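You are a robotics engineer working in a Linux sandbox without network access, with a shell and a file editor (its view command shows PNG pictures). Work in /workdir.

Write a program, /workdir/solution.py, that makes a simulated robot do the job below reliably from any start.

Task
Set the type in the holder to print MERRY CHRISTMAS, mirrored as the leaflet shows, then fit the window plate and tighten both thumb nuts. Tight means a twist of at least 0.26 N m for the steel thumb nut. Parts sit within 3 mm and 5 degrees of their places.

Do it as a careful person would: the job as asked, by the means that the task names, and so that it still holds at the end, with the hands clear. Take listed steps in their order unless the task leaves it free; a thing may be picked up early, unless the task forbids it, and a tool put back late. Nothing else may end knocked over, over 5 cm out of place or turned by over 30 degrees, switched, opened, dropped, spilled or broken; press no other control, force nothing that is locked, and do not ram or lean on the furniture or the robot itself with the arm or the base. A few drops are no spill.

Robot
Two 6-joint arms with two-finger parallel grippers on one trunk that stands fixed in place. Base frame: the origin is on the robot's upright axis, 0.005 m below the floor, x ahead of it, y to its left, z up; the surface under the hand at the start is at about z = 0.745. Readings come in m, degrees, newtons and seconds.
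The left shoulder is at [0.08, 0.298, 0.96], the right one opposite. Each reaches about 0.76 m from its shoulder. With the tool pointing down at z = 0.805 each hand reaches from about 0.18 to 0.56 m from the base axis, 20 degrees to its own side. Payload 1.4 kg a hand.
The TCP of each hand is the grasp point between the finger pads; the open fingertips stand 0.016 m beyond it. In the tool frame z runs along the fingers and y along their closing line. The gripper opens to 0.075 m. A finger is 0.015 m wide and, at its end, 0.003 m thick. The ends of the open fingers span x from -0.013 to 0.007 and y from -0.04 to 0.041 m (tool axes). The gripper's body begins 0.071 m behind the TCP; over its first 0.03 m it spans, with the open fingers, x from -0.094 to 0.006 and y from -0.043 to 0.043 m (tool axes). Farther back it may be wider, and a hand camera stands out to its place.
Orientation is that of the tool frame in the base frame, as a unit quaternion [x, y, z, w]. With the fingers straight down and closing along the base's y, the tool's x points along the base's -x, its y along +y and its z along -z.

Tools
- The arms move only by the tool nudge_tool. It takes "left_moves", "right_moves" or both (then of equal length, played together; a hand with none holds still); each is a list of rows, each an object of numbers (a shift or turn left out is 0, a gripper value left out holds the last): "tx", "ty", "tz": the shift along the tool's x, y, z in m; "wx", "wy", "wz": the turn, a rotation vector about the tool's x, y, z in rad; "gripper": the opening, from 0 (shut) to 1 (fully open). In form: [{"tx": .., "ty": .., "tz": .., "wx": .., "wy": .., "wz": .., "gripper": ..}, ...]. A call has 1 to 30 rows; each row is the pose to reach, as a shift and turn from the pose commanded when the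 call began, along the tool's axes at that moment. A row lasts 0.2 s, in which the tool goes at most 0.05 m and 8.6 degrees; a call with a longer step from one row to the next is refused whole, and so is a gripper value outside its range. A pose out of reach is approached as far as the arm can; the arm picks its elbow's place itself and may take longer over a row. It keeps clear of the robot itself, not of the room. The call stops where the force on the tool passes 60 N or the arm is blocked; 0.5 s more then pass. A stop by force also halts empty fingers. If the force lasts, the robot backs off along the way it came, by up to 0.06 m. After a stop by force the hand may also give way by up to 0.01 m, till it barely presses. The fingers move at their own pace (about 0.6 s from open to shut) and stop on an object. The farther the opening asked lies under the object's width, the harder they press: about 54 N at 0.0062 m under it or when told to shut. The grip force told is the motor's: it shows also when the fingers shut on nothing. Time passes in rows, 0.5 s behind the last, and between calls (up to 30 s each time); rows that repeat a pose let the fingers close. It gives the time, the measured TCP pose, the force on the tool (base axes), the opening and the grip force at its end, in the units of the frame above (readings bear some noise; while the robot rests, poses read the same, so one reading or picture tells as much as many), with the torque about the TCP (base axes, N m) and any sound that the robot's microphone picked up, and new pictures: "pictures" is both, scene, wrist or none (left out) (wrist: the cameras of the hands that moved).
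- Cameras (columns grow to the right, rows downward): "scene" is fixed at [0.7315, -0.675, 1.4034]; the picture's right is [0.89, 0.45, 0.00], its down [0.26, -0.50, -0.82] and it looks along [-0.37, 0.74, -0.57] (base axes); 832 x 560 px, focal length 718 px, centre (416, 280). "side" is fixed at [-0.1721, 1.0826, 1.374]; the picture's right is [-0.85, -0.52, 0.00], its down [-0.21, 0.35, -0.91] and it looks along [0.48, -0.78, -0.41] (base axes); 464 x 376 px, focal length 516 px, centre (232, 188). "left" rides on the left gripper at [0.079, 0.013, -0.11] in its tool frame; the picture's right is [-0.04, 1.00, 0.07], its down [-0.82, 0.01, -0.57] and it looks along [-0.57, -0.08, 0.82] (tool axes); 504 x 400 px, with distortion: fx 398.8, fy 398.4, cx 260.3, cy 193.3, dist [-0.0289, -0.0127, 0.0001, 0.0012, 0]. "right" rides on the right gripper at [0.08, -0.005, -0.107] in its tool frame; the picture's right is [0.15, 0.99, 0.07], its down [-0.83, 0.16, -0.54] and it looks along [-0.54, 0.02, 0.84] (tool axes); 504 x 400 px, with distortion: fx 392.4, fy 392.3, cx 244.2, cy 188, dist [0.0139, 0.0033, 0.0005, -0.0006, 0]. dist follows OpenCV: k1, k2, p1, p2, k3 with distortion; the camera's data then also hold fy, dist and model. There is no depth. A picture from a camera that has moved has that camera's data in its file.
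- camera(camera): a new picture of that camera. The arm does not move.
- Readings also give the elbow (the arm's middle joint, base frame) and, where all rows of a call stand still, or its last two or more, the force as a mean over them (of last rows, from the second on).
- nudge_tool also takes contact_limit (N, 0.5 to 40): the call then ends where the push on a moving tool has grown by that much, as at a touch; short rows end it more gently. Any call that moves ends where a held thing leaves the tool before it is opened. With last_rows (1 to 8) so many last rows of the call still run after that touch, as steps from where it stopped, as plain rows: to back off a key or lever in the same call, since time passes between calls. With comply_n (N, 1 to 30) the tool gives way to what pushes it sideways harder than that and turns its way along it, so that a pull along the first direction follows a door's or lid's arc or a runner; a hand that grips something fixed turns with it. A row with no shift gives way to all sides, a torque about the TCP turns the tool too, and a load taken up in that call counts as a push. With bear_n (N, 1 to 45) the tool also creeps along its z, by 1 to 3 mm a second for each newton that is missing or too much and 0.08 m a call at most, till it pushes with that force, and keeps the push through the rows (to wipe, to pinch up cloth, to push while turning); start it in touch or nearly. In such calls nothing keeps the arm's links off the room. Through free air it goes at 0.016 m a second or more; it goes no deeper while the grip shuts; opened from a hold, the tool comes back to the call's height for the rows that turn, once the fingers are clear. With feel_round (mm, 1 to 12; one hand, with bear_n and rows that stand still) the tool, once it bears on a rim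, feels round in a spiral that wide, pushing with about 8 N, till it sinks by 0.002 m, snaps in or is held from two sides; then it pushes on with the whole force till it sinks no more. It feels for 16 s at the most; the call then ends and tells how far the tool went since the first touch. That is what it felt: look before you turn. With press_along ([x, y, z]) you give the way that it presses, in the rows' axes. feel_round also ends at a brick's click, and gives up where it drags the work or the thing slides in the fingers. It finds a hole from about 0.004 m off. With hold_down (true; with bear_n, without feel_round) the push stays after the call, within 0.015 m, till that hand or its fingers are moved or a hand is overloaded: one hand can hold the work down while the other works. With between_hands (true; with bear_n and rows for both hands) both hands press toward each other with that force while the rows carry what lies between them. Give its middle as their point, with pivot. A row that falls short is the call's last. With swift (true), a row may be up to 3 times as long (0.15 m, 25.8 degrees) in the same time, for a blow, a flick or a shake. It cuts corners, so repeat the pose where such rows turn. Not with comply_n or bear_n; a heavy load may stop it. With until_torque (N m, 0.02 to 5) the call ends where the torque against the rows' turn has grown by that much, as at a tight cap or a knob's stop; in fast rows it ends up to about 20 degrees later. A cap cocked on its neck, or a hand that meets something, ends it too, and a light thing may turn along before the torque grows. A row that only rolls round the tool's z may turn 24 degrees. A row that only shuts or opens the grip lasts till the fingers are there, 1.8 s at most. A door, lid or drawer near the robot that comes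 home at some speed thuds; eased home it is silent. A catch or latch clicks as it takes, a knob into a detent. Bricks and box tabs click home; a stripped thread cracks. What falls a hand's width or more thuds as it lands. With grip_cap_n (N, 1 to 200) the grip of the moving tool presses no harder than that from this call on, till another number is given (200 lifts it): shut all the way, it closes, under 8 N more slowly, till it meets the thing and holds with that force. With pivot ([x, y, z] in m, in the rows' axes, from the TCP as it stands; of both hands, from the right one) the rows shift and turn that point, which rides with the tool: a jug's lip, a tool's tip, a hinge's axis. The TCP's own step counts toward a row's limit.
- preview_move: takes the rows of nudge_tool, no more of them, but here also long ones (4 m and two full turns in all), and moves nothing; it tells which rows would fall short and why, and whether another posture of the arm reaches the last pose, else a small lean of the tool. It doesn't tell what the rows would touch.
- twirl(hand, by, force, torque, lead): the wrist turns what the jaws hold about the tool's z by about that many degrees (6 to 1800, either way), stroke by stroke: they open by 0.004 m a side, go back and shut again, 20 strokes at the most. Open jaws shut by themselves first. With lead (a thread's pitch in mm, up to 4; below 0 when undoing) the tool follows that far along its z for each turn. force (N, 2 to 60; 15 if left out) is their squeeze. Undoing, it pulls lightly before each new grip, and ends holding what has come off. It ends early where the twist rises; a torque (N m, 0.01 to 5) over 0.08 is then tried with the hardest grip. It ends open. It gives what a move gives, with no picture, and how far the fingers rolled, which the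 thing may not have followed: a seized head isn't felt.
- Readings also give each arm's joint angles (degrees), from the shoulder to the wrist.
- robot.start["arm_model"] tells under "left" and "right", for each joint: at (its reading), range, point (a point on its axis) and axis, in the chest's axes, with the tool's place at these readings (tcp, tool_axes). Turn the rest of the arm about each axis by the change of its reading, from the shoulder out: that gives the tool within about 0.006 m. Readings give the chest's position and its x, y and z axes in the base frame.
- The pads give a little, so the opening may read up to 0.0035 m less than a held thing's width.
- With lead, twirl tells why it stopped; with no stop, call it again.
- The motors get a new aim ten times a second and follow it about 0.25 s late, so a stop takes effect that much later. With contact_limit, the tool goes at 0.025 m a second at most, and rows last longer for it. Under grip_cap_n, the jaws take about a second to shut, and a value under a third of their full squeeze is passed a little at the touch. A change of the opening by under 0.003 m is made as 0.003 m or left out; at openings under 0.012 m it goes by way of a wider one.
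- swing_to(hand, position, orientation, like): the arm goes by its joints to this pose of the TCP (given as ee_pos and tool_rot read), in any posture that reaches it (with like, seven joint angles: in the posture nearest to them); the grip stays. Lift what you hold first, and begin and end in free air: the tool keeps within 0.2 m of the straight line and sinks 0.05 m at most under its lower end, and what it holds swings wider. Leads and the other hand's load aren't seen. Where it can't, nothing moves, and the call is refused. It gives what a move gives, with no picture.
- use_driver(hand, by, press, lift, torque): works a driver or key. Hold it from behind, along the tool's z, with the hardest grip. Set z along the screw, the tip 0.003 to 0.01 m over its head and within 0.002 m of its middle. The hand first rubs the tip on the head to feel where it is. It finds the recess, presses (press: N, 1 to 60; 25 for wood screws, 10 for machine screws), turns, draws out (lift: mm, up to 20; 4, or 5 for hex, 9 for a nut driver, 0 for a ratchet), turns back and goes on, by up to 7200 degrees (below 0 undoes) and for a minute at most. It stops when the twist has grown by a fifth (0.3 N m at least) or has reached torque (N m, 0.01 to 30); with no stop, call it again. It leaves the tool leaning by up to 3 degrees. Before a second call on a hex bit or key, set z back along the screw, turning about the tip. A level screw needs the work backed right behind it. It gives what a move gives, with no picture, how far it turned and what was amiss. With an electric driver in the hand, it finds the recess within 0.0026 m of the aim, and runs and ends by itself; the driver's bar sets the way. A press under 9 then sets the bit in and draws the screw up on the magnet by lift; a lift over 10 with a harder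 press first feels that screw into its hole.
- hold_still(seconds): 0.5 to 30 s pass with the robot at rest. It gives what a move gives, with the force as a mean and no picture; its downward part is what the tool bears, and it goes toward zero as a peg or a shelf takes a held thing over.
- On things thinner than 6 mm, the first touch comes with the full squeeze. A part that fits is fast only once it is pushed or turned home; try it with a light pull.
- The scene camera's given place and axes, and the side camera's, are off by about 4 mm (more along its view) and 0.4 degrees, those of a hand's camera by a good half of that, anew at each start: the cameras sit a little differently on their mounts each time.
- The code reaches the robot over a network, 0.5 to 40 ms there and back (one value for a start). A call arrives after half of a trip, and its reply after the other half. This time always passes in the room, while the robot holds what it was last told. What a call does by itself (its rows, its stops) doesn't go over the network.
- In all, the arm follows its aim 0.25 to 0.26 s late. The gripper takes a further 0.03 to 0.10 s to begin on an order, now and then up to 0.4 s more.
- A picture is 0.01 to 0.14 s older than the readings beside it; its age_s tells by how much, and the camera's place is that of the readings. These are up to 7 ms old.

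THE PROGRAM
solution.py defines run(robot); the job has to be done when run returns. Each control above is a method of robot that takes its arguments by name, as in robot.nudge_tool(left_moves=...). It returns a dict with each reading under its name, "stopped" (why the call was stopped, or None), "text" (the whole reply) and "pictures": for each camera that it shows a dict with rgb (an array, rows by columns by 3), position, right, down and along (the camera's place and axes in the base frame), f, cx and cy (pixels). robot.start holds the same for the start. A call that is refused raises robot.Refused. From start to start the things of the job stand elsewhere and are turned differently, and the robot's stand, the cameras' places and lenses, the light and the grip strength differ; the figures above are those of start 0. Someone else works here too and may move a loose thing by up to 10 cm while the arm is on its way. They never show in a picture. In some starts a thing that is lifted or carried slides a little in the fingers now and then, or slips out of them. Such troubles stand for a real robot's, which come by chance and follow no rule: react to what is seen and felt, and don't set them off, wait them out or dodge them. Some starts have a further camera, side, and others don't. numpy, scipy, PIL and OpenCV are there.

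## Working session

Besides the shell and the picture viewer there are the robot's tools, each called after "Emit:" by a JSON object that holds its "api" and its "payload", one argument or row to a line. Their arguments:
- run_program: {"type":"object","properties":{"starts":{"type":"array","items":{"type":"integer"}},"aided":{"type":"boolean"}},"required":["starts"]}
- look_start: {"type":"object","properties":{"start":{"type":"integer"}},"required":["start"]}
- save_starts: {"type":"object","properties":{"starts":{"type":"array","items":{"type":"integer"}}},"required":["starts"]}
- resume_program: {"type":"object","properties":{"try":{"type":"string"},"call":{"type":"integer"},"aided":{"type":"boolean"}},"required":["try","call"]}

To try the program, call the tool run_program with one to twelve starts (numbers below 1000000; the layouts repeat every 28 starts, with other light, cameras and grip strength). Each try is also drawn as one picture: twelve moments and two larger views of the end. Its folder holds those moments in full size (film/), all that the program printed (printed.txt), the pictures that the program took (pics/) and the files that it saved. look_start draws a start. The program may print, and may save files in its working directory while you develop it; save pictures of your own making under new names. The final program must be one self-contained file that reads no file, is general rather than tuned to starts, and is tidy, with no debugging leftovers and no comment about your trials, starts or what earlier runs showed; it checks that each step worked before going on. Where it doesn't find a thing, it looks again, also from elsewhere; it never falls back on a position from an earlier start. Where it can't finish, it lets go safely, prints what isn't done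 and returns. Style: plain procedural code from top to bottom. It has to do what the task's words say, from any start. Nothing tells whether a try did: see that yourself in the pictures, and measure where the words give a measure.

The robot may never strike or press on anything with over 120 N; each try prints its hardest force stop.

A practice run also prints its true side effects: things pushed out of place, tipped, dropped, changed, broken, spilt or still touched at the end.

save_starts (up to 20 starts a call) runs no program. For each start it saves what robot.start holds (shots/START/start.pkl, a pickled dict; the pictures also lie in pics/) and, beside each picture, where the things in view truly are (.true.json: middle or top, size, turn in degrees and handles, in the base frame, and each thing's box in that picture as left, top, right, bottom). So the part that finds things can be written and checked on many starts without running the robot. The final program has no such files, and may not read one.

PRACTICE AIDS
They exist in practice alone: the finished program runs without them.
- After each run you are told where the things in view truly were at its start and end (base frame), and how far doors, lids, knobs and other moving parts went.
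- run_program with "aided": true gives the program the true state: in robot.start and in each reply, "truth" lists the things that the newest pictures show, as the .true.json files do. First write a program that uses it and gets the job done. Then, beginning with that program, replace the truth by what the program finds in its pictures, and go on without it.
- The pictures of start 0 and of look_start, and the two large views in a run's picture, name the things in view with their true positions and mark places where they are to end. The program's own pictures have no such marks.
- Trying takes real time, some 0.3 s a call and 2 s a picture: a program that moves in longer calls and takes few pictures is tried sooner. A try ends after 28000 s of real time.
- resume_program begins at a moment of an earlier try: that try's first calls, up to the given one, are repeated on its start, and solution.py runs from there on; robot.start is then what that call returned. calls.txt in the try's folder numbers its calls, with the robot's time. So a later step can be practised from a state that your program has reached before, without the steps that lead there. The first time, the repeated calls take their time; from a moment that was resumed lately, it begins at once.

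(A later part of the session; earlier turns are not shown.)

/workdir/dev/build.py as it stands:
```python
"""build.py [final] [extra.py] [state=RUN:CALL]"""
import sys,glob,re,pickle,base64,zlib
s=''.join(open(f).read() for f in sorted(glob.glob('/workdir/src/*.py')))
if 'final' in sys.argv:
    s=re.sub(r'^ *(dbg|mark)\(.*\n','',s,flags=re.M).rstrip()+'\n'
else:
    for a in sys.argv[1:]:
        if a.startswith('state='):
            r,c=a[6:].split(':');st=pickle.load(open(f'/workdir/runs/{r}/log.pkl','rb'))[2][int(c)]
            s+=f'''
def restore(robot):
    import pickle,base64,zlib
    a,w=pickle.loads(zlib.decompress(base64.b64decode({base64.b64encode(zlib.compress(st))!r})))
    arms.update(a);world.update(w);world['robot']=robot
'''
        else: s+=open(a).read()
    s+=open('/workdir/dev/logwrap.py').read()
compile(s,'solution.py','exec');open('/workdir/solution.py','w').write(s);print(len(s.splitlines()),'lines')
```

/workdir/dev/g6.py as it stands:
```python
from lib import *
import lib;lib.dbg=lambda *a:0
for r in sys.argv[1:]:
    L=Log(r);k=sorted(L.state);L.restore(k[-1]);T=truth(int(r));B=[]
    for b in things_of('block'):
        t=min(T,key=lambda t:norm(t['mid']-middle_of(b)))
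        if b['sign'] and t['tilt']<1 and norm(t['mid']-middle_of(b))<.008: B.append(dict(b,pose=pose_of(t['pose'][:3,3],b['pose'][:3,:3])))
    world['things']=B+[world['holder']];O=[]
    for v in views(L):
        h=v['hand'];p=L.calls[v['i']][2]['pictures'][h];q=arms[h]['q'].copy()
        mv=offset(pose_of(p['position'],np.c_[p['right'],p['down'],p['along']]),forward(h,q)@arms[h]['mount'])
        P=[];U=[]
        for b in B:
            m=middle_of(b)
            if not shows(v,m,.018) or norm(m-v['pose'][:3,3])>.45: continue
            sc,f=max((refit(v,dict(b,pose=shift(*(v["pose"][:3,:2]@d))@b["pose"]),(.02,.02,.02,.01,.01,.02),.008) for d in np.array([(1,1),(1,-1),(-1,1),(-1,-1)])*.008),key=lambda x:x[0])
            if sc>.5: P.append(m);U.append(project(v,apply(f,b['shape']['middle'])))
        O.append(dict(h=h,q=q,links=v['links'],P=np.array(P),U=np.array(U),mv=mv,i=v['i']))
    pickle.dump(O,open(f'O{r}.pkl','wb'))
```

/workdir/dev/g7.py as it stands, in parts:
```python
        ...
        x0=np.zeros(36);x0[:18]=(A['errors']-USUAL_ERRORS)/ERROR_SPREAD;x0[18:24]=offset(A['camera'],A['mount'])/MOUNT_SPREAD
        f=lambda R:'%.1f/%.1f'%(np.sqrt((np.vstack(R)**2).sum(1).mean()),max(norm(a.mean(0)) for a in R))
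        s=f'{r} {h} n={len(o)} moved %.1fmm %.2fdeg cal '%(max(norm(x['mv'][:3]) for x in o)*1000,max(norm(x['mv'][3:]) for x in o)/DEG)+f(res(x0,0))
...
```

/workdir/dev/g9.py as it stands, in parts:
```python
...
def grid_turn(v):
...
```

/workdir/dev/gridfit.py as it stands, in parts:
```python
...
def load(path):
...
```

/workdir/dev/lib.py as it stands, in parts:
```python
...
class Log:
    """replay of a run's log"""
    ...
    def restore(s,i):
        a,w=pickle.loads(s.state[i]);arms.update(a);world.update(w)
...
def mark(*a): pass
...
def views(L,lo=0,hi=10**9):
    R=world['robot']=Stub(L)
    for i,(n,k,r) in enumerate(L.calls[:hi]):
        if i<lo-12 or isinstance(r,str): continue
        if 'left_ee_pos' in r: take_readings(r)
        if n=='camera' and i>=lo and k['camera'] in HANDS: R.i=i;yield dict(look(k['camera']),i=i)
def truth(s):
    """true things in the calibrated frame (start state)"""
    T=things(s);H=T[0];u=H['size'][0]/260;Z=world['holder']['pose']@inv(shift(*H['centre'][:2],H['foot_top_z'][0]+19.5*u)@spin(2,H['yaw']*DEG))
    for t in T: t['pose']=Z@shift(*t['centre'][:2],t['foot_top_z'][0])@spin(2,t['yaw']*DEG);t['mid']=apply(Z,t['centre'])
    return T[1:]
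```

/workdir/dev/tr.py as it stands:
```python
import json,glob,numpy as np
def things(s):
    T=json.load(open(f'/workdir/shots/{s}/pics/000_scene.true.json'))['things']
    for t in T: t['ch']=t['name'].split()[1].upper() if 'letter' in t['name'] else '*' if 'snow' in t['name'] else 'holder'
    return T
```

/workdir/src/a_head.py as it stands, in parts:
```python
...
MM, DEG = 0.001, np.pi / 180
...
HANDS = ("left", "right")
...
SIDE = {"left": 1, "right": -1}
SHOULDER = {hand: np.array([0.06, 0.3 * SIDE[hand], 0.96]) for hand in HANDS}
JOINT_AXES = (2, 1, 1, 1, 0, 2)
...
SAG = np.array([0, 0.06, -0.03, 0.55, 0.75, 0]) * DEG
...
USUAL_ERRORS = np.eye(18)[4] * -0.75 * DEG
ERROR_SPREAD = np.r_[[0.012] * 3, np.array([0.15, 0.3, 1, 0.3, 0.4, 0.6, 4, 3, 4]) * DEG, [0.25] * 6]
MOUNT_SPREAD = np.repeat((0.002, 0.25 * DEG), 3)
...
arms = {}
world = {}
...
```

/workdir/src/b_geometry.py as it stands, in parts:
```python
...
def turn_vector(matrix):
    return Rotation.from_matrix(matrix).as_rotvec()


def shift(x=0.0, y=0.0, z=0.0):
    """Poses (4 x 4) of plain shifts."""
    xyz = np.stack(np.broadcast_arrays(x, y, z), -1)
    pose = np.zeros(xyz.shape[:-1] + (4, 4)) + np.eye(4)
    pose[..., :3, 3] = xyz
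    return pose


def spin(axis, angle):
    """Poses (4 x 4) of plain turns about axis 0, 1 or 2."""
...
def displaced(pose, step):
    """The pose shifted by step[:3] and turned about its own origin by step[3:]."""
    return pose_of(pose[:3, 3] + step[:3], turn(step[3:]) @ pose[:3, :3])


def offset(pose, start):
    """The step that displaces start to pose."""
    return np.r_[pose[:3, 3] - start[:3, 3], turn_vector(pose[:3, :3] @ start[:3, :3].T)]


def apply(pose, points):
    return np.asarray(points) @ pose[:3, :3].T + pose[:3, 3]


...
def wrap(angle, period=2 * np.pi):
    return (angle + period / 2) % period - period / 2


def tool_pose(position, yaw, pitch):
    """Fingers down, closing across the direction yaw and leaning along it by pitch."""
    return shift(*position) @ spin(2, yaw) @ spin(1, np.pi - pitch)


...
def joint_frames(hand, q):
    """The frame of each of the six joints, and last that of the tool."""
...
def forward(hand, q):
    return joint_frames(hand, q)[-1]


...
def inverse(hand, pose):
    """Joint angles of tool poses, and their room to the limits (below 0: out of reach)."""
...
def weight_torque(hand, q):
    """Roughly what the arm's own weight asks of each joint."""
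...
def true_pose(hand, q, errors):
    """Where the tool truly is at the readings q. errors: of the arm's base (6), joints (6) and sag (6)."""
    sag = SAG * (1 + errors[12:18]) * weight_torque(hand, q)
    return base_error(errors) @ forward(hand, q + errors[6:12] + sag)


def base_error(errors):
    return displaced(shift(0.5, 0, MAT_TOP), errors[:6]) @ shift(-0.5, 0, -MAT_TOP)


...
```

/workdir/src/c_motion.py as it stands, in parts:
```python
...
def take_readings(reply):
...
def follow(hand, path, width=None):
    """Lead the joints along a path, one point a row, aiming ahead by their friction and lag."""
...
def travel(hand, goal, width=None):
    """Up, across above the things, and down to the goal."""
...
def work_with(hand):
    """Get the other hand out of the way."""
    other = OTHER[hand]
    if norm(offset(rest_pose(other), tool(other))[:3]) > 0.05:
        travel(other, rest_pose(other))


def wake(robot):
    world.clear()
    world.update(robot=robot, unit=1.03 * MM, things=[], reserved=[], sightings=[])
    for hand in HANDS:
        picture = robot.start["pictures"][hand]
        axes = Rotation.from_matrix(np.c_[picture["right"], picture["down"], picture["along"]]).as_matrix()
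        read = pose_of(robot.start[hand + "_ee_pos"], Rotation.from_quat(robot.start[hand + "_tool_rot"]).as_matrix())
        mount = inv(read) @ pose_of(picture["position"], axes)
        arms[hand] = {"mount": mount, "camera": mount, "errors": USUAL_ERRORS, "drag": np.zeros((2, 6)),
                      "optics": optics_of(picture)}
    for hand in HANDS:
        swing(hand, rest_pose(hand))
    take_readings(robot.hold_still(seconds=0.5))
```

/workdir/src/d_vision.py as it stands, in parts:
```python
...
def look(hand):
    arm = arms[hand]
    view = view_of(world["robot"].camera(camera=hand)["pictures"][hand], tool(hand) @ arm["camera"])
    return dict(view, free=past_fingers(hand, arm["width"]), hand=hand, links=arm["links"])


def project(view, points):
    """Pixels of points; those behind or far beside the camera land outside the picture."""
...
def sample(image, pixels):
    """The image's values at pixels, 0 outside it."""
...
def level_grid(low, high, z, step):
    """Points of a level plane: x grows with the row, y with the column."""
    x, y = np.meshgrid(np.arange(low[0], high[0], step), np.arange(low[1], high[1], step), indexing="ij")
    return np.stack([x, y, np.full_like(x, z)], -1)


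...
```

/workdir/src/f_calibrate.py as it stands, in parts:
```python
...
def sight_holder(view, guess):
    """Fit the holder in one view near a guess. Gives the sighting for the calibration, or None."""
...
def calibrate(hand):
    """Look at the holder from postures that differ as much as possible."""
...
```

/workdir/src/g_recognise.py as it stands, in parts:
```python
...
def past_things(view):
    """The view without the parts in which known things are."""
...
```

View /workdir/v/a.jpg

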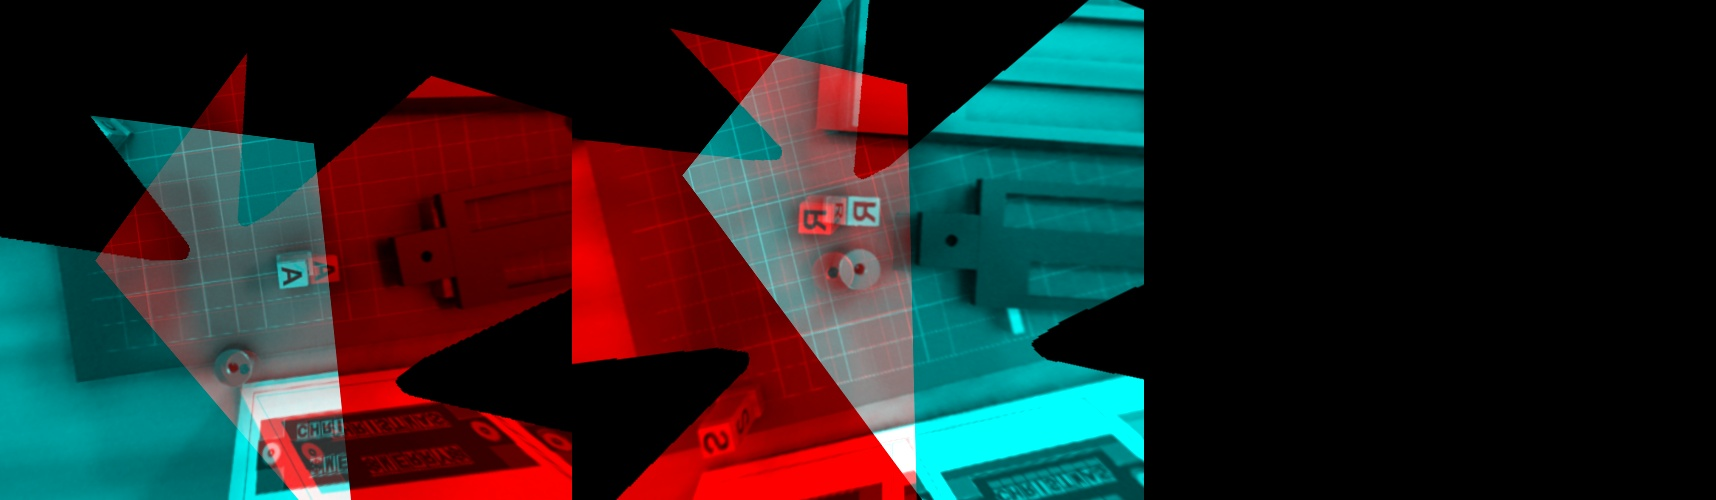

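```bash
cd /workdir/dev && cat > g11.py <<'E'
from g9 import *
for r,h in (('0','right'),('2','right')):
    L=Log(r);k=sorted(L.state);L.restore(k[-1]);R=[]
    for v in views(L):
        if v['hand']!=h: continue
        v=past_things(v);w=grid_turn(v)
        if not w or w[1]>.3: continue
        v['pose']=displaced(v['pose'],np.r_[0,0,0,w[0]*DEG]);a,b=world['mat size']-.02
        g=level_grid((-a,-b),(a,b),0,.0005);px=project(v,apply(world['mat'],g));I=v['rgb'].mean(2);I=np.clip(I-cv2.medianBlur(np.uint8(I),9),0,15);m=sample(v['free'],px)>.99;I=sample(I,px);I=(I-I[m].mean())*m
        eye=apply(inv(world['mat']),v['pose'][:3,3]);P=np.arange(17,23,.01)*MM;out=[]
        for ax in(0,1):
            c=g[:,0,0] if ax==0 else g[0,:,1];pr=I.sum(1-ax)
            F=[np.exp(2j*np.pi*n*(c-eye[ax])/P[:,None])@pr for n in(1,2,3)];j=sum(np.abs(f) for f in F).argmax();out+=[P[j],np.angle(F[0][j])/2/np.pi]
        R.append((v['i'],v['links']/DEG,eye,np.array(out),w[0]))
    P0=np.median([x[3][::2] for x in R],0);print(P0*1000)
    ph=[x[2][:2]+x[3][1::2]*P0 for x in R]
    for x,p in zip(R,ph): print(r,x[0],x[1].round().astype(int),'dz',((P0/x[3][::2]-1)*x[2][2]*1000).round(1),'along,across',(-wrap(p-ph[1],P0)*1000).round(1),x[4])
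E
python g11.py
```

```text
[19.91 18.73]
0 26 [ 41  22  -6 -47   0 -42] dz [-9.7 25.5] along,across [5.1 2.6] [-2.84 -0.93 -0.13]
0 28 [ 39  31  -8 -58   3 -61] dz [-0.2 -1. ] along,across [-0. -0.] [ 0.16 -0.51 -0.5 ]
0 30 [ 42  42 -48 -18   1 -63] dz [-0.3 -2.3] along,across [ 0.4 -4.2] [ 0.1  -0.64 -0.17]
0 34 [ 36  52 -35 -42   3 -97] dz [0.9 1.1] along,across [-1.3 -0.4] [-0.27 -0.36 -0.38]
0 36 [ 42  48 -26 -57   1  -2] dz [0.3 0.7] along,across [ 0.8 -0.9] [ 0.24 -0.38 -0.09]
0 38 [ 42  40 -45 -20   1  -3] dz [ 1.  -0.3] along,across [ 0.7 -4.1] [ 0.23 -0.68 -0.37]
0 64 [ 19  43 -34 -35   2 -67] dz [1.8 1.9] along,across [0.  0.4] [-0.01 -0.37 -0.45]
0 127 [ 18  62 -47 -61   2 -21] dz [-0.2 -1.7] along,across [-4.6 -5.2] [ 0.12 -0.13 -0.11]
0 132 [ 23  67 -54 -47  -1  95] dz [0. 0.] along,across [ 0.1 -6.8] [0.23 0.18 0.17]
[18.86 19.38]
2 30 [ 34  53 -48 -21   0 -52] dz [-2.8 -3.3] along,across [1.1 5.9] [ 0.15 -0.41 -0.49]
2 36 [ 34  26  10 -72   0 -13] dz [-1.4 -2.1] along,across [-0. -0.] [-0.12 -0.84 -0.47]
2 38 [ 34  23  -7 -41   0   7] dz [0.7 0.6] along,across [-0. -3.] [-0.1  -0.61 -0.48]
2 40 [ 36  56 -40 -41  -1   4] dz [-0.4 -0.4] along,across [-1.3  2.5] [-0.01 -0.34 -0.35]
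2 46 [  6  45 -37 -24  -2  44] dz [1.  1.8] along,across [ 0.7 -2.8] [ 0.33 -0.45 -0.71]
2 104 [  8  48 -23 -41  -3  29] dz [3.7 4.1] along,across [-1.  -2.8] [ 0.21 -0.66 -0.09]
2 106 [ 13  46 -16 -35  -3 113] dz [5.7 7.2] along,across [1.1 1.3] [ 0.19 -0.14 -0.19]
2 133 [  18   65  -56  -25    0 -103] dz [-3.1 -1.7] along,across [-8.  -6.8] [-0.23  0.46 -0.24]
2 136 [ 21  63 -42 -57  -2  15] dz [-2.1 -2.1] along,across [-1.4  5.2] [ 0.13 -0.26  0.06]
2 138 [ 27  58 -40 -44  -5 100] dz [2.3 3.7] along,across [1.1 8.1] [ 0.05  0.49 -0.02]
2 140 [ 16  66 -54 -48  -5 110] dz [-3.  -1.2] along,across [ 4.2 -7.9] [ 0.28  0.57 -0.34]
2 168 [ 15  58 -30 -64  -6 112] dz [4.9 6.1] along,across [0.2 3.9] [ 0.19 -0.09 -0.01]
```

```bash
cd /workdir/dev && (python g6.py 5 15 & python g6.py 21; wait); cat > g12.py <<'E'
from lib import *
def jac(h,q):
    F=joint_frames(h,q);ax=np.stack([F[j][...,:3,JOINT_AXES[j]] for j in range(6)],-2);lv=F[-1][...,None,:3,3]-np.stack([f[...,:3,3] for f in F[:6]],-2)
    return np.swapaxes(np.concatenate([np.cross(ax,lv),ax],-1),-1,-2)
for r in sys.argv[1:]:
    L=Log(r);k=sorted(L.state);L.restore(k[-1]);O=pickle.load(open(f'O{r}.pkl','rb'));H=world['holder']['pose'];u=world['unit']
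    for h in HANDS:
        A=arms[h];o=[x for x in O if x['h']==h and len(x['P'])];Q=np.array([x['q'] for x in o])
        SS=[s for s in world['sightings'] if s['hand']==h];Qs=np.array([min((x for x in O if x['h']==h),key=lambda x:norm(x['links']-s['links']))['q'] for s in SS]);seen=np.array([s['seen'] for s in SS]);seen[:,:3,3]*=u;Wt=np.array([s['weight'] for s in SS])
        QA=np.vstack([Q,Qs]);J=jac(h,QA)
        def res(x,mode):
            sp=ERROR_SPREAD.copy()
            if mode==1: sp[6:9]=5*DEG
            e=USUAL_ERRORS+x[:18]*sp;cam=displaced(A['mount'],x[18:24]*MOUNT_SPREAD);q=QA.copy()
            if mode==2:
                d=J[:,:3,3:]@e[9:12];Jp=J[:,:3,:3];q[:,:3]-=(1+.3*x[25])*np.linalg.solve(np.swapaxes(Jp,1,2)@Jp+(.05*np.exp(x[24]))**2*np.eye(3),np.swapaxes(Jp,1,2)@d[...,None])[...,0]
            C=true_pose(h,q,e)@cam
            R=[(project(dict(A['optics'],pose=c),v['P'])-v['U'])*norm(v['P']-c[:3,3],axis=1)[:,None]/.395 for c,v in zip(C,o)]
            G=C[len(o):]@seen;Hh=H@spin(2,x[26]*.4*DEG);m=(Wt@np.c_[G[:,:3,3]-Hh[:3,3],turn_vector(G[:,:3,:3]@Hh[:3,:3].T)][...,None])[...,0]
            return R,m,e
        x0=np.zeros(27);x0[9:12]=A['errors'][9:12]/ERROR_SPREAD[9:12]
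        for mode in range(3):
            def f(x): R,m,e=res(x,mode);return np.r_[x,np.vstack(R).ravel()/1.,m.ravel()/1.3]
            s=least_squares(f,x0,loss='soft_l1',f_scale=3,ftol=1e-5);R,m,e=res(s.x,mode)
            print(r,h[0],mode,'cost %3.0f'%(2*s.cost),'%.1f/%.1f'%(np.sqrt((np.vstack(R)**2).sum(1).mean()),max(norm(a.mean(0)) for a in R)),*([(e[:3]*1000).round(),(e[3:12]/DEG).round(1)] if mode else []),s.x[24:26] if mode==2 else '')
E
python g12.py 0 2 5 24
```

```text
0 l 0 cost  49 0.9/1.4 
0 l 1 cost  49 0.9/1.4 [-7. -1.  3.] [-0.1 -0.8  0.2 -0.4 -0.1  0.4 -2.2  0.8 -1.2] 
0 l 2 cost  58 0.9/1.4 [-9. -4.  2.] [-0.1 -0.8 -0.1 -0.1 -0.   0.3 -2.1  0.8 -1.2] [-0.11 -3.44]
0 r 0 cost 134 2.4/10.7 
0 r 1 cost 130 2.3/10.4 [14.  6. -5.] [ 0.2 -0.8  0.2 -0.   0.7 -1.   5.2 -1.6  2.5] 
0 r 2 cost 136 2.4/10.7 [15.  5. -6.] [ 0.2 -0.7  0.2 -0.   0.3 -0.3  5.2 -1.6  2.4] [ 1.18 -2.52]
2 l 0 cost  48 0.9/1.8 
2 l 1 cost  47 0.9/1.8 [ 5.  3. -2.] [ 0.1 -0.6 -0.3  0.7  0.1 -0.2  0.2 -0.4  2.1] 
2 l 2 cost  53 1.0/1.6 [ 8.  7. -2.] [ 0.1 -0.6  0.3  0.1  0.1 -0.1  0.2 -0.3  2. ] [ 1.08 -1.14]
2 r 0 cost 181 2.3/7.1 
2 r 1 cost 168 2.1/6.3 [-0. -4.  7.] [-0.  -0.9  0.2 -0.  -1.5  2.5 -5.4  2.4 -5.5] 
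2 r 2 cost 190 2.3/7.1 [-2. -4.  8.] [ 0.  -1.   0.2 -0.  -0.4  1.7 -5.3  2.3 -5.4] [ 1.03 -3.06]
5 l 0 cost  74 1.0/3.2 
5 l 1 cost  72 1.0/3.2 [ 5.  2. 10.] [-0.1 -0.8 -0.3 -0.3  0.2  0.7  2.  -0.3  0.3] 
5 l 2 cost  81 1.1/3.4 [4. 0. 9.] [-0.  -0.8 -0.6 -0.   0.2  0.6  2.3 -0.3  0.3] [ 0.34 -2.83]
5 r 0 cost 117 2.4/4.2 
5 r 1 cost 114 2.4/4.1 [-2.  6.  8.] [ 0.3 -0.8 -0.3 -0.6  1.  -0.6  3.3 -1.  -0.2] 
5 r 2 cost 118 2.1/3.7 [1. 1. 4.] [ 0.2 -0.6 -0.9 -0.1  0.4  0.   3.5 -1.  -0.1] [ 1.42 -1.58]
24 l 0 cost 197 2.1/6.0 
24 l 1 cost 193 2.1/5.9 [13. -5.  7.] [-0.1 -1.  -0.2  0.6  0.9 -0.6  3.8 -0.6 -3.2] 
24 l 2 cost 203 2.1/5.7 [16. -1.  5.] [-0.1 -0.8  0.3  0.1  0.4 -0.1  3.7 -0.6 -3.3] [ 1.64 -2.51]
24 r 0 cost  61 0.9/1.4 
24 r 1 cost  60 0.9/1.4 [-12.  -4.   9.] [ 0.  -0.5 -0.2  0.5 -0.3  0.5 -4.3 -0.2  0.1] 
24 r 2 cost  70 0.9/1.4 [-14.  -0.  10.] [ 0.1 -0.6  0.3  0.1 -0.1  0.4 -4.2 -0.2  0.1] [-0.03 -3.36]
```

```bash
cd /workdir/dev && python - <<'E'
s=open('g12.py').read()
s=s.replace("            if mode==1: sp[6:9]=5*DEG\n","")
a=s.index("            if mode==2:");b=s.index("            R=[(project")
s=s[:a]+'''            C=true_pose(h,q,e)@cam
            F=joint_frames(h,q);d=F[3][:,:3,3]-F[1][:,:3,3];rr=norm(d,axis=1);d/=rr[:,None];beta=q[:,2]+76.2*DEG
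            if mode:
                t=beta/(25*DEG*np.exp(x[24]));g=[0,1/(1+t**2),1/(1+t**2)**3,1/(1+t**6)][mode]
                C[:,:3,3]+=d*(g*x[25]*.02)[:,None]
'''+s[b:]
s=s.replace("range(3):\n            def f","range(1,4):\n            def f").replace("s.x[24:26] if mode==2 else ''","'%.0f %.1f'%(25*np.exp(s.x[24]),s.x[25]*20)").replace("if mode else []","if mode==2 else []")
open('g12.py','w').write(s)
E
python g12.py 0 2 5 24
```

```text
0 l 1 cost  48 0.9/1.5 23 -1.6
0 l 2 cost  48 0.9/1.5 [-9. -4.  3.] [-0.1 -0.8 -0.1 -0.1 -0.1  0.5 -2.3  0.8 -1.2] 26 -3.3
0 l 3 cost  48 0.9/1.5 24 -1.1
0 r 1 cost  94 1.6/5.5 13 -32.3
0 r 2 cost  85 1.4/4.1 [14.  6. -1.] [ 0.1 -0.6  0.3  0.   0.1  0.7  3.8 -1.7  2.5] 27 -41.8
0 r 3 cost  77 1.4/3.8 20 -29.9
2 l 1 cost  48 0.9/1.8 25 -0.2
2 l 2 cost  48 0.9/1.8 [ 8.  7. -2.] [ 0.1 -0.6  0.3  0.1  0.  -0.1  0.2 -0.4  2.1] 25 -1.2
2 l 3 cost  48 0.9/1.8 25 -0.4
2 r 1 cost 156 2.1/6.5 18 17.6
2 r 2 cost 153 2.1/6.4 [-5. -5.  5.] [ 0.2 -0.8 -0.1 -0.  -0.1  0.6 -4.6  2.3 -5.1] 42 14.5
2 r 3 cost 150 2.1/6.4 32 7.8
5 l 1 cost  72 1.0/2.6 19 -2.9
5 l 2 cost  71 1.0/2.5 [ 4.  0. 10.] [-0.  -0.8 -0.6 -0.   0.1  0.9  1.9 -0.3  0.3] 25 -6.1
5 l 3 cost  71 1.0/2.3 19 -5.3
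5 r 1 cost  77 1.8/3.4 12 -28.4
5 r 2 cost  68 1.5/2.9 [2. 2. 7.] [ 0.  -0.6 -0.8 -0.1  0.1  0.5  2.5 -0.9 -0.6] 26 -33.4
5 r 3 cost  62 1.4/2.6 21 -16.8
24 l 1 cost 139 1.5/3.4 11 -31.6
24 l 2 cost 131 1.4/3.2 [17. -1.  6.] [ 0.  -0.8  0.1  0.1 -0.   0.3  3.4 -0.6 -3.1] 24 -31.0
24 l 3 cost 127 1.4/3.1 20 -12.4
24 r 1 cost  57 0.9/1.5 18 6.5
24 r 2 cost  56 0.9/1.5 [-14.  -1.   9.] [ 0.1 -0.6  0.3  0.1 -0.1  0.2 -4.  -0.2  0.1] 28 9.6
24 r 3 cost  56 0.9/1.5 25 3.4
```

```bash
cd /workdir/dev && python - <<'E'
s=open('g12.py').read()
a=s.index("            C=true_pose");b=s.index("            R=[(project")
s=s[:a]+'''            w=.3*np.exp(x[24]);lam=.02*np.exp(x[25]);c=x[27:30]*.015
            Jw=(J if mode==1 else jac(h,q+e[6:12]))*np.repeat((1,w),3)[:,None];JT=np.swapaxes(Jw,1,2)
            dq=np.linalg.solve(JT@Jw+lam**2*np.eye(6),(JT[...,:3]@c)[...,None])[...,0]
            if mode==3:
                T0=forward(h,q+e[6:12])
                for it in range(2):
                    T=forward(h,q+e[6:12]+dq);m=np.c_[T0[:,:3,3]+c-T[:,:3,3],w*turn_vector(T0[:,:3,:3]@np.swapaxes(T[:,:3,:3],1,2))];Jw=jac(h,q+e[6:12]+dq)*np.repeat((1,w),3)[:,None];JT=np.swapaxes(Jw,1,2)
                    dq+=np.linalg.solve(JT@Jw+lam**2*np.eye(6),JT@m[...,None])[...,0]
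            C=true_pose(h,q+dq,e)@cam
'''+s[b:]
s=s.replace("np.zeros(27);","np.zeros(30);x0[27:]=A['errors'][:3]/.015;").replace("'%.0f %.1f'%(25*np.exp(s.x[24]),s.x[25]*20)","'w %.2f lam %.3f'%(.3*np.exp(s.x[24]),.02*np.exp(s.x[25])),(s.x[27:]*15).round()").replace("if mode==2 else []","if mode==1 else []").replace("for h in HANDS:","for h in HANDS:\n        if abs(arms[h]['errors'][9])<2.5*DEG: continue")
open('g12.py','w').write(s)
E
python g12.py 0 2 5 24
```

```text
0 r 1 cost  51 0.9/2.0 [-12.   9.   1.] [-0.  -0.8  0.3  0.1 -0.   0.1  4.4 -1.7  2.4] w 0.45 lam 0.009 [29. -4. -5.]
0 r 2 cost  59 1.0/2.2 w 0.47 lam 0.008 [27. -4. -5.]
0 r 3 cost  56 1.0/2.3 w 0.85 lam 0.051 [30. -7. -7.]
2 r 1 cost 137 1.8/5.4 [ 4.  5. 55.] [ 0.  -0.6 -0.1 -0.   0.1  0.3 -5.   2.2 -5.1] w 0.47 lam 0.040 [ -9.  -9. -57.]
2 r 2 cost 146 2.0/6.3 w 0.99 lam 0.075 [-20.   3.  23.]
2 r 3 cost 146 2.0/6.7 w 0.89 lam 0.165 [-17.  -0.  20.]
5 r 1 cost  72 1.7/3.2 [-15.   1.   6.] [ 0.  -0.6 -0.8 -0.  -0.   0.7  2.4 -0.9 -0.6] w 0.44 lam 0.007 [18.  1.  2.]
5 r 2 cost  74 1.7/3.3 w 0.45 lam 0.007 [17.  1.  2.]
5 r 3 cost  60 1.4/2.7 w 0.54 lam 0.010 [14.  5.  7.]
24 l 1 cost 125 1.3/3.1 [-2. -2. 11.] [ 0.1 -0.9  0.1 -0.  -0.   0.3  3.4 -0.6 -3. ] w 0.46 lam 0.008 [20.  1. -5.]
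24 l 2 cost 123 1.3/3.2 w 0.50 lam 0.009 [19.  2. -3.]
24 l 3 cost 122 1.3/3.0 w 0.74 lam 0.012 [17.  1.  0.]
24 r 1 cost  53 0.9/1.7 [-3.  3. 12.] [ 0.1 -0.7  0.2  0.   0.   0.2 -4.1 -0.1  0.1] w 0.35 lam 0.037 [-11.  -4.  -2.]
24 r 2 cost  54 0.9/1.7 w 0.36 lam 0.039 [-10.  -5.  -0.]
24 r 3 cost  54 0.9/1.6 w 0.33 lam 0.076 [-11.  -6.   5.]
```

```bash
cd /workdir && cat > dev/e4.py <<'E'
def run(robot):
    wake(robot)
    for h in HANDS: calibrate(h);mark('cal')
    H=world['holder']['pose'];out=[]
    for h in HANDS[::-1]:
        work_with(h);az=np.arctan2(*(H[:3,3]-SHOULDER[h])[1::-1]);first=True
        for b in np.r_[70,60,52:13:-3.5]*DEG:
            q=np.array([az,80*DEG-b/2,b-76.2*DEG,0,0,0]);q[3]=-5*DEG-q[1]-q[2]
            if q[3]>-5*DEG: q[3]=-5*DEG
            if first: travel(h,true_pose(h,q,arms[h]['errors']));first=False
            follow(h,np.linspace(arms[h]['q'],q,3)[1:]);take_readings(robot.hold_still(seconds=.5))
            v=look(h);s=sight_holder(v,H)
            if s: out.append(dict(s,q=arms[h]['q']))
    world['sweep']=out;mark('sweep')
E
python dev/build.py dev/e4.py; cd dev; python - <<'E'
from lib import *
print([ (s,[int(r*1000) for r in sorted((min(norm((t['centre']-SHOULDER[h])[:2]) for h in HANDS) for t in things(s)[1:]),reverse=True) if r>.64]) for s in range(28)])
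E
```

```text
1425 lines
[(0, [670]), (1, [647]), (2, [652]), (3, []), (4, [674]), (5, []), (6, []), (7, []), (8, []), (9, [677]), (10, []), (11, []), (12, [702]), (13, [655]), (14, []), (15, []), (16, []), (17, []), (18, [689, 686, 672]), (19, []), (20, [706, 646]), (21, [679]), (22, []), (23, []), (24, [714]), (25, []), (26, [661]), (27, [])]
```

Emit:
{"api": "run_program", "payload": {
  "starts": [0,2,24]
}}

```text
start 0: the program ran to its end; ended at 168 s after 132 calls; force stops 0; side effects: none; picture: runs/012_start0/film.png
truly, at the start (base frame, m): wooden type holder middle [0.527, 0.102, 0.771], turned -88.0 degrees; snowflake type block middle [0.42, -0.08, 0.759], turned -87.0 degrees; letter m type block middle [0.528, 0.399, 0.767], turned -105.0 degrees; letter e type block middle [0.695, 0.358, 0.763], turned -103.0 degrees; letter r type block middle [0.44, 0.468, 0.763], turned -25.0 degrees; letter r type block middle [0.518, -0.101, 0.767], turned 28.0 degrees; letter y type block middle [0.417, 0.232, 0.767], turned 169.0 degrees; snowflake type block middle [0.449, 0.024, 0.767], turned -116.0 degrees; letter c type block middle [0.59, -0.167, 0.767], turned -131.0 degrees; letter h type block middle [0.491, -0.065, 0.767], turned -107.0 degrees; letter r type block middle [0.427, 0.077, 0.767], turned 3.0 degrees; letter i type block middle [0.362, 0.049, 0.759], turned 135.0 degrees; letter s type block middle [0.321, 0.115, 0.759], turned 134.0 degrees; letter t type block middle [0.383, -0.128, 0.759], turned -110.0 degrees; letter m type block middle [0.357, 0.361, 0.759], turned -171.0 degrees; letter a type block middle [0.678, -0.041, 0.767], turned 6.0 degrees
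truly, at the end (base frame, m): wooden type holder middle [0.527, 0.102, 0.771], turned -88.0 degrees; snowflake type block middle [0.42, -0.08, 0.759], turned -87.0 degrees; letter m type block middle [0.528, 0.399, 0.767], turned -105.0 degrees; letter e type block middle [0.695, 0.358, 0.763], turned -103.0 degrees; letter r type block middle [0.44, 0.468, 0.763], turned -25.0 degrees; letter r type block middle [0.518, -0.101, 0.767], turned 28.0 degrees; letter y type block middle [0.417, 0.232, 0.767], turned 169.0 degrees; snowflake type block middle [0.449, 0.024, 0.767], turned -116.0 degrees; letter c type block middle [0.59, -0.167, 0.767], turned -131.0 degrees; letter h type block middle [0.491, -0.065, 0.767], turned -107.0 degrees; letter r type block middle [0.427, 0.077, 0.767], turned 3.0 degrees; letter i type block middle [0.362, 0.049, 0.759], turned 135.0 degrees; letter s type block middle [0.321, 0.115, 0.759], turned 134.0 degrees; letter t type block middle [0.383, -0.128, 0.759], turned -110.0 degrees; letter m type block middle [0.357, 0.361, 0.759], turned -171.0 degrees; letter a type block middle [0.678, -0.041, 0.767], turned 6.0 degrees
real 98 cpu 11

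start 2: the program ran to its end; ended at 163 s after 132 calls; force stops 0; side effects: none; picture: runs/012_start2/film.png
truly, at the start (base frame, m): wooden type holder middle [0.534, 0.074, 0.774], turned -94.0 degrees; snowflake type block middle [0.378, 0.43, 0.762], turned 29.0 degrees; letter m type block middle [0.332, -0.057, 0.762], turned -74.0 degrees; letter e type block middle [0.712, 0.269, 0.755], turned 3.0 degrees; letter r type block middle [0.581, 0.386, 0.769], turned 2.0 degrees; letter r type block middle [0.623, -0.065, 0.769], turned 177.0 degrees; letter y type block middle [0.345, 0.128, 0.762], turned -128.0 degrees; snowflake type block middle [0.344, 0.253, 0.755], turned -128.0 degrees; letter c type block middle [0.45, 0.046, 0.769], turned -168.0 degrees; letter h type block middle [0.337, -0.192, 0.762], turned 52.0 degrees; letter r type block middle [0.373, 0.03, 0.762], turned 76.0 degrees; letter i type block middle [0.362, -0.126, 0.762], turned -155.0 degrees; letter s type block middle [0.363, 0.222, 0.765], turned 91.0 degrees; letter t type block middle [0.568, -0.258, 0.755], turned -51.0 degrees; letter m type block middle [0.313, 0.309, 0.762], turned -30.0 degrees; letter a type block middle [0.42, 0.125, 0.769], turned 173.0 degrees
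truly, at the end (base frame, m): wooden type holder middle [0.534, 0.074, 0.774], turned -94.0 degrees; snowflake type block middle [0.378, 0.43, 0.762], turned 29.0 degrees; letter m type block middle [0.332, -0.057, 0.762], turned -74.0 degrees; letter e type block middle [0.712, 0.269, 0.755], turned 3.0 degrees; letter r type block middle [0.581, 0.386, 0.769], turned 2.0 degrees; letter r type block middle [0.623, -0.065, 0.769], turned 177.0 degrees; letter y type block middle [0.345, 0.128, 0.762], turned -128.0 degrees; snowflake type block middle [0.344, 0.253, 0.755], turned -128.0 degrees; letter c type block middle [0.45, 0.046, 0.769], turned -168.0 degrees; letter h type block middle [0.337, -0.192, 0.762], turned 52.0 degrees; letter r type block middle [0.373, 0.03, 0.762], turned 76.0 degrees; letter i type block middle [0.362, -0.126, 0.762], turned -155.0 degrees; letter s type block middle [0.363, 0.222, 0.765], turned 91.0 degrees; letter t type block middle [0.568, -0.258, 0.755], turned -51.0 degrees; letter m type block middle [0.313, 0.309, 0.762], turned -30.0 degrees; letter a type block middle [0.42, 0.125, 0.769], turned 173.0 degrees
real 97 cpu 11

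start 24: the program ran to its end; ended at 167 s after 134 calls; force stops 0; side effects: ty r is still touched; picture: runs/012_start24/film.png
truly, at the start (base frame, m): wooden type holder middle [0.517, -0.001, 0.766], turned -97.0 degrees; snowflake type block middle [0.585, 0.161, 0.761], turned -39.0 degrees; letter m type block middle [0.357, 0.083, 0.754], turned 35.0 degrees; letter e type block middle [0.621, -0.291, 0.761], turned 119.0 degrees; letter r type block middle [0.394, 0.048, 0.747], turned 29.0 degrees; letter r type block middle [0.406, -0.383, 0.75], turned -19.0 degrees; letter y type block middle [0.355, -0.355, 0.754], turned -36.0 degrees; snowflake type block middle [0.77, 0.216, 0.761], turned -41.0 degrees; letter c type block middle [0.489, 0.268, 0.761], turned 72.0 degrees; letter h type block middle [0.442, -0.177, 0.761], turned 4.0 degrees; letter r type block middle [0.441, -0.002, 0.761], turned -15.0 degrees; letter i type block middle [0.591, 0.245, 0.761], turned -16.0 degrees; letter s type block middle [0.361, -0.249, 0.761], turned 167.0 degrees; letter t type block middle [0.486, -0.24, 0.761], turned 147.0 degrees; letter m type block middle [0.494, 0.358, 0.754], turned 79.0 degrees; letter a type block middle [0.458, 0.16, 0.761], turned -175.0 degrees
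truly, at the end (base frame, m): wooden type holder middle [0.517, -0.001, 0.766], turned -97.0 degrees; snowflake type block middle [0.585, 0.161, 0.761], turned -39.0 degrees; letter m type block middle [0.357, 0.083, 0.754], turned 35.0 degrees; letter e type block middle [0.621, -0.291, 0.761], turned 119.0 degrees; letter r type block middle [0.394, 0.048, 0.747], turned 29.0 degrees; letter r type block middle [0.406, -0.383, 0.75], turned -19.0 degrees; letter y type block middle [0.355, -0.355, 0.754], turned -36.0 degrees; snowflake type block middle [0.77, 0.216, 0.761], turned -41.0 degrees; letter c type block middle [0.489, 0.268, 0.761], turned 72.0 degrees; letter h type block middle [0.442, -0.177, 0.761], turned 4.0 degrees; letter r type block middle [0.442, -0.002, 0.761], turned -15.0 degrees; letter i type block middle [0.591, 0.245, 0.761], turned -16.0 degrees; letter s type block middle [0.361, -0.249, 0.761], turned 167.0 degrees; letter t type block middle [0.486, -0.24, 0.761], turned 147.0 degrees; letter m type block middle [0.494, 0.358, 0.754], turned 79.0 degrees; letter a type block middle [0.458, 0.16, 0.761], turned -175.0 degrees
real 100 cpu 12
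```

```bash
cd /workdir/dev && cat > g13.py <<'E'
from lib import *
for r,h in (('0','right'),('2','right'),('24','left'),('24','right')):
    L=Log(r);L.restore(max(L.state));A=arms[h];H=world['holder']['pose'];print(r,h,A['errors'][:3]*1000,A['errors'][9:12]/DEG)
    for s in world['sweep']:
        if s['hand']!=h: continue
        S=s['seen'].copy();S[:3,3]*=world['unit'];T=H@inv(S)@inv(A['camera']);o=offset(T,true_pose(h,s['q'],A['errors']));Z=spin(2,-s['q'][0])[:3,:3]
        print('  b %.1f'%(s['q'][2]/DEG+76.2),(Z@o[:3]*1000).round(1),(Z@o[3:]/DEG).round(1))
E
python g13.py
```

```text
0 right [12.86  3.37 -4.34] [ 4.58 -1.56  2.7 ]
  b 21.3 [-9.3  4.5  1.6] [0.4 0.1 0.3]
2 right [-6.77 -6.73  2.96] [-5.27  2.32 -5.29]
  b 52.5 [-1.5 -0.6  4.1] [-0.2 -0.2 -0.1]
  b 49.0 [-0.8 -0.9  3.8] [-0.1 -0.  -0.2]
  b 45.0 [-0.3  0.4  4.5] [-0.1  0.4 -0.4]
  b 42.0 [0.4 0.4 4.3] [ 0.   0.5 -0.5]
  b 38.2 [1.4 0.2 4.1] [ 0.1  0.7 -0.6]
  b 34.4 [2.4 0.7 3.5] [ 0.1  0.9 -0.6]
  b 31.0 [3.6 0.4 2.3] [ 0.2  0.8 -0.5]
  b 27.1 [4.8 0.5 2.1] [ 0.2  0.9 -0.6]
  b 23.5 [6.6 0.4 0.7] [ 0.2  0.9 -0.7]
  b 19.6 [ 7.7 -0.4 -0.5] [ 0.3  0.9 -0.5]
  b 17.1 [ 8.6 -0.1 -1. ] [ 0.3  0.9 -0.5]
  b 12.9 [ 8.9 -0.3 -1.3] [ 0.4  1.1 -0.4]
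24 left [13.28  0.76  6.3 ] [ 3.32 -0.65 -3.42]
  b 59.8 [0.9 1.3 1.7] [0.  0.2 0.3]
  b 52.4 [1.4 1.5 2. ] [-0.   0.2  0.4]
  b 48.9 [1.4 0.8 2.3] [-0.   0.2  0.3]
  b 45.1 [1.5 1.1 2. ] [-0.   0.2  0.3]
  b 41.4 [1.6 1.8 1.9] [-0.   0.1  0.4]
  b 38.2 [1.7 1.7 1.7] [-0.1 -0.1  0.2]
  b 34.8 [1.2 2.  2. ] [-0.1  0.   0.3]
  b 31.3 [0.5 2.  1.4] [-0.1  0.1  0.2]
  b 27.0 [-1.1  0.2  1.4] [-0.2  0.2  0.2]
  b 23.9 [-2.3 -1.6  1.3] [-0.3  0.3  0.1]
  b 20.1 [-3.7 -4.8  1.1] [-0.3  0.4 -0.1]
  b 16.6 [-4.8 -5.5  1.2] [-0.4  0.3 -0.1]
  b 13.6 [-6.6 -7.6  0.4] [-0.4  0.7 -0.2]
24 right [-13.28  -0.76   8.62] [-4.03  0.02  0.26]
  b 69.9 [-0.8  0.6  1. ] [-0.1 -0.1  0.1]
  b 59.9 [-1.2  1.9  1.8] [-0.2  0.1  0. ]
  b 52.1 [-1.4  1.9  1.6] [-0.2  0.1  0.1]
  b 48.6 [-1.1  1.8  1.5] [-0.2  0.1  0. ]
  b 45.4 [-1.6  1.8  1.7] [-0.2  0.2  0. ]
  b 41.8 [-1.4  1.9  2.2] [-0.2  0.3 -0. ]
  b 38.1 [-1.3  1.7  2. ] [-0.1  0.4 -0.1]
  b 34.1 [-0.2  1.5  1.4] [-0.1  0.6 -0.1]
  b 30.2 [0.8 0.6 0.6] [-0.   0.7 -0.1]
  b 27.2 [ 1.9 -0.8  0.5] [-0.   0.8 -0.3]
  b 24.2 [ 2.8 -1.6 -0.4] [ 0.   0.9 -0.3]
  b 20.6 [ 3.8 -2.  -1.2] [ 0.1  1.  -0.2]
  b 16.1 [ 5.4 -2.9 -1.7] [ 0.2  1.  -0.3]
  b 15.1 [ 5.  -4.4 -2.8] [ 0.1  1.1 -0.4]
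```

```bash
cd /workdir/dev && cat > g14.py <<'E'
from lib import *
X=[];Y=[]
for r in ('011_start0','011_start2','011_start5','011_start15','011_start21','011_start24','010_start13','009_start20'):
    L=Log(r);L.restore(max(L.state));H=things(int(r[9:]))[0];u=H['size'][0]/260;Hh=world['holder']['pose']
    Z=shift(*H['centre'][:2],H['foot_top_z'][0]+19.5*u)@spin(2,H['yaw']*DEG)@inv(Hh)
    for h in HANDS:
        e=arms[h]['errors'];s=SIDE[h];q=inverse(h,tool_pose((.5,.15*s,.82),-.3*s,.3))[0];e0=e.copy();e0[:9]=0
        o=offset(Z@true_pose(h,q,e),true_pose(h,q,e0))/np.repeat((MM,DEG),3)*[1,s,1,s,1,s]
        X.append(np.r_[e[9:12]/DEG*[1,s,s],1]);Y.append(o)
X=np.array(X);Y=np.array(Y);M=np.linalg.lstsq(X,Y,rcond=None)[0];print(M,'\n',Y.std(0),(X@M-Y).std(0));print(np.c_[X[:,:3],Y].round(1))
E
python g14.py
```

```text
[[ 3.96 -0.11 -0.61 -0.03 -0.01 -0.02]
 [-0.53 -3.33  0.31 -0.02  0.01 -0.33]
 [-0.05  0.67 -0.02  0.01  0.08 -0.07]
 [ 0.71  1.52  3.53  0.09 -0.29  0.12]] 
 [11.44  4.96  2.07  0.18  0.3   0.54] [0.67 1.17 1.18 0.15 0.25 0.39]
[[ -2.1   1.   -0.8  -8.8  -4.4   3.9  -0.1  -0.6  -0.2]
 [  4.6   1.6  -2.8  18.4  -4.4   0.9  -0.1  -0.6  -0.4]
 [  0.   -0.2   2.3   1.4   2.4   3.7   0.1  -0.5  -0.2]
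 [ -5.4  -2.3   5.3 -19.6  13.9   5.2   0.4   0.2   0.5]
 [  1.9  -0.4  -0.3   7.7   2.6   0.5   0.2   0.    1.4]
 [  2.8   1.1   0.3  10.7  -1.9   2.7  -0.1  -0.1  -0.5]
 [ -1.4  -0.8  -2.4  -3.5   3.4   6.3   0.   -0.8   0.8]
 [ -0.2   1.2  -1.5  -0.6  -1.5   3.5   0.3  -0.1  -0.4]
 [  2.8  -1.6   0.6  13.3   7.    2.   -0.1  -0.5   0.4]
 [ -0.9   1.6   0.1  -3.5  -3.8   3.9   0.2  -0.3  -0.4]
 [  3.4  -0.6  -3.3  13.7   0.4   2.    0.1  -0.4  -0.1]
 [ -4.1  -0.   -0.3 -16.9   1.6   7.    0.   -0.5   0.6]
 [ -0.1  -1.   -1.6   1.    3.2   2.    0.1  -0.2   0.5]
 [ -5.5   0.3  -0.6 -21.1   2.3   7.5   0.4   0.1  -0.3]
 [  0.4   1.6   0.6   1.6  -3.5   6.1   0.   -0.1  -0.4]
 [ -0.1   1.3  -3.1   0.9  -6.7   2.7  -0.2  -0.9   0.3]]
```

```bash
cd /workdir/dev && cat > g15.py <<'E'
from lib import *
exec(open('g12.py').read().split('for r in')[0])
def model(h,q,e,mode,lim):
    q=q+e[6:12]+SAG*(1+e[12:18])*weight_torque(h,q);c=np.array([.227*e[9],-.19*e[10],.0035-.035*e[9],0,-.6*DEG,0]);T=forward(h,q);G=base_error(c)@T
    if mode==0: return base_error(e)@G
    if mode==1: dq=np.linalg.solve(jac(h,q),np.c_[G[:,:3,3]-T[:,:3,3],np.tile(c[3:],(len(q),1))][...,None])[...,0]
    if mode==2: dq=inverse(h,G)[0]-q
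    if mode==3:
        s=np.minimum(1,lim*.258*np.sin(q[:,2]/2+38.1*DEG)/np.abs(c[0]*np.cos(q[:,0])+c[1]*np.sin(q[:,0])))[:,None,None];return base_error(e)@(T+s*(G-T))
    if mode==4:
        s=np.minimum(1,(q[:,2]+76.2*DEG)/(5*lim))[:,None,None];return base_error(e)@(T+s*(G-T))
    return base_error(e)@forward(h,q+dq*np.minimum(1,lim/np.abs(dq).max(1))[:,None])
for r in sys.argv[1:]:
    L=Log('011_start'+r);k=sorted(L.state);L.restore(k[-1]);O=pickle.load(open(f'O{r}.pkl','rb'));H=world['holder']['pose'];u=world['unit']
    SW=[]
    if os.path.isdir('../runs/012_start'+r): L2=Log('012_start'+r);SW=pickle.loads(L2.state[max(L2.state)])[1]['sweep']
    for h in HANDS:
        A=arms[h];o=[x for x in O if x['h']==h and len(x['P'])];Q=np.array([x['q'] for x in o])
        SS=[s for s in world['sightings']+SW if s['hand']==h];Qs=np.array([s['q'] if 'q' in s else min((x for x in O if x['h']==h),key=lambda x:norm(x['links']-s['links']))['q'] for s in SS]);seen=np.array([s['seen'] for s in SS]);seen[:,:3,3]*=u;Wt=np.array([s['weight'] for s in SS])
        QA=np.vstack([Q,Qs]);txt=''
        def res(x,mode):
            e=x[:18]*ERROR_SPREAD;C=model(h,QA,e,mode,8*DEG*np.exp(x[24]*.5))@displaced(A['mount'],x[18:24]*MOUNT_SPREAD)
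            R=[(project(dict(A['optics'],pose=c),v['P'])-v['U'])*norm(v['P']-c[:3,3],axis=1)[:,None]/.395 for c,v in zip(C,o)]
            G=C[len(o):]@seen;Hh=H@spin(2,x[25]*.4*DEG);m=(Wt@np.c_[G[:,:3,3]-Hh[:3,3],turn_vector(G[:,:3,:3]@Hh[:3,:3].T)][...,None])[...,0]
            return R,m,e
        x0=np.zeros(26);x0[9:12]=A['errors'][9:12]/ERROR_SPREAD[9:12]
        for mode in range(5):
            def f(x): R,m,e=res(x,mode);return np.r_[x,np.vstack(R).ravel()/1.,m.ravel()/1.3]
            s=least_squares(f,x0,loss='soft_l1',f_scale=3,ftol=1e-5);R,m,e=res(s.x,mode)
            txt+=' | %3.0f %.1f lim %4.1f'%(2*s.cost,max(norm(a.mean(0)) for a in R),8*np.exp(s.x[24]*.5))
        print(r,h[0],'%.1f'%(e[9]/DEG),txt)
E
python g15.py 0 2 5 & python g15.py 24 21 15 > /tmp/o; wait; cat /tmp/o
```

```text
0 l -2.3  |  78 1.5 lim  8.0 |  86 1.7 lim 12.4 |  76 1.5 lim 10.8 |  75 1.5 lim 11.8 |  78 1.5 lim  3.1
0 r 4.7  | 222 10.4 lim  8.0 |  58 1.8 lim  9.2 |  91 3.3 lim  8.7 | 104 3.7 lim 14.4 | 117 4.5 lim  6.6
2 l 0.3  |  70 2.0 lim  8.0 |  70 2.0 lim  8.0 |  70 2.0 lim  8.0 |  70 2.0 lim  8.0 |  74 2.0 lim  3.2
2 r -3.5  | 420 6.6 lim  8.0 | 172 3.3 lim  8.8 | 197 3.9 lim  8.4 | 169 3.3 lim  8.4 | 168 3.2 lim  9.7
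5 l 2.1  |  74 3.2 lim  8.0 |  71 2.9 lim  8.0 |  69 1.8 lim  5.3 |  66 1.8 lim  6.4 |  73 2.9 lim  4.9
5 r 2.8  | 118 4.2 lim  8.0 |  59 2.6 lim  6.3 |  51 1.8 lim  7.3 |  62 2.1 lim  7.8 |  65 2.6 lim  7.1
24 l 3.9  | 519 5.9 lim  8.0 | 144 2.3 lim  6.3 | 227 2.5 lim  4.1 | 160 2.3 lim  8.1 | 165 3.5 lim  6.8
24 r -3.7  | 333 1.6 lim  8.0 |  79 1.4 lim  9.2 |  99 1.5 lim  8.1 |  82 1.4 lim  8.2 |  82 1.4 lim  7.4
21 l 3.1  |  55 2.4 lim  8.0 |  58 2.5 lim  8.0 |  55 2.4 lim  8.0 |  55 2.4 lim  8.9 |  56 2.4 lim  4.7
21 r -1.0  |  36 1.4 lim  8.0 |  36 1.5 lim  8.0 |  36 1.4 lim  8.0 |  36 1.4 lim  8.0 |  37 1.4 lim  4.7
15 l -1.4  |  45 2.6 lim  8.0 |  45 2.5 lim  8.0 |  45 2.6 lim  8.0 |  45 2.6 lim  8.0 |  45 2.6 lim  8.0
15 r -0.1  |  53 1.7 lim  8.0 |  53 1.7 lim  8.0 |  53 1.7 lim  8.0 |  53 1.7 lim  8.0 |  53 1.7 lim  8.0
```

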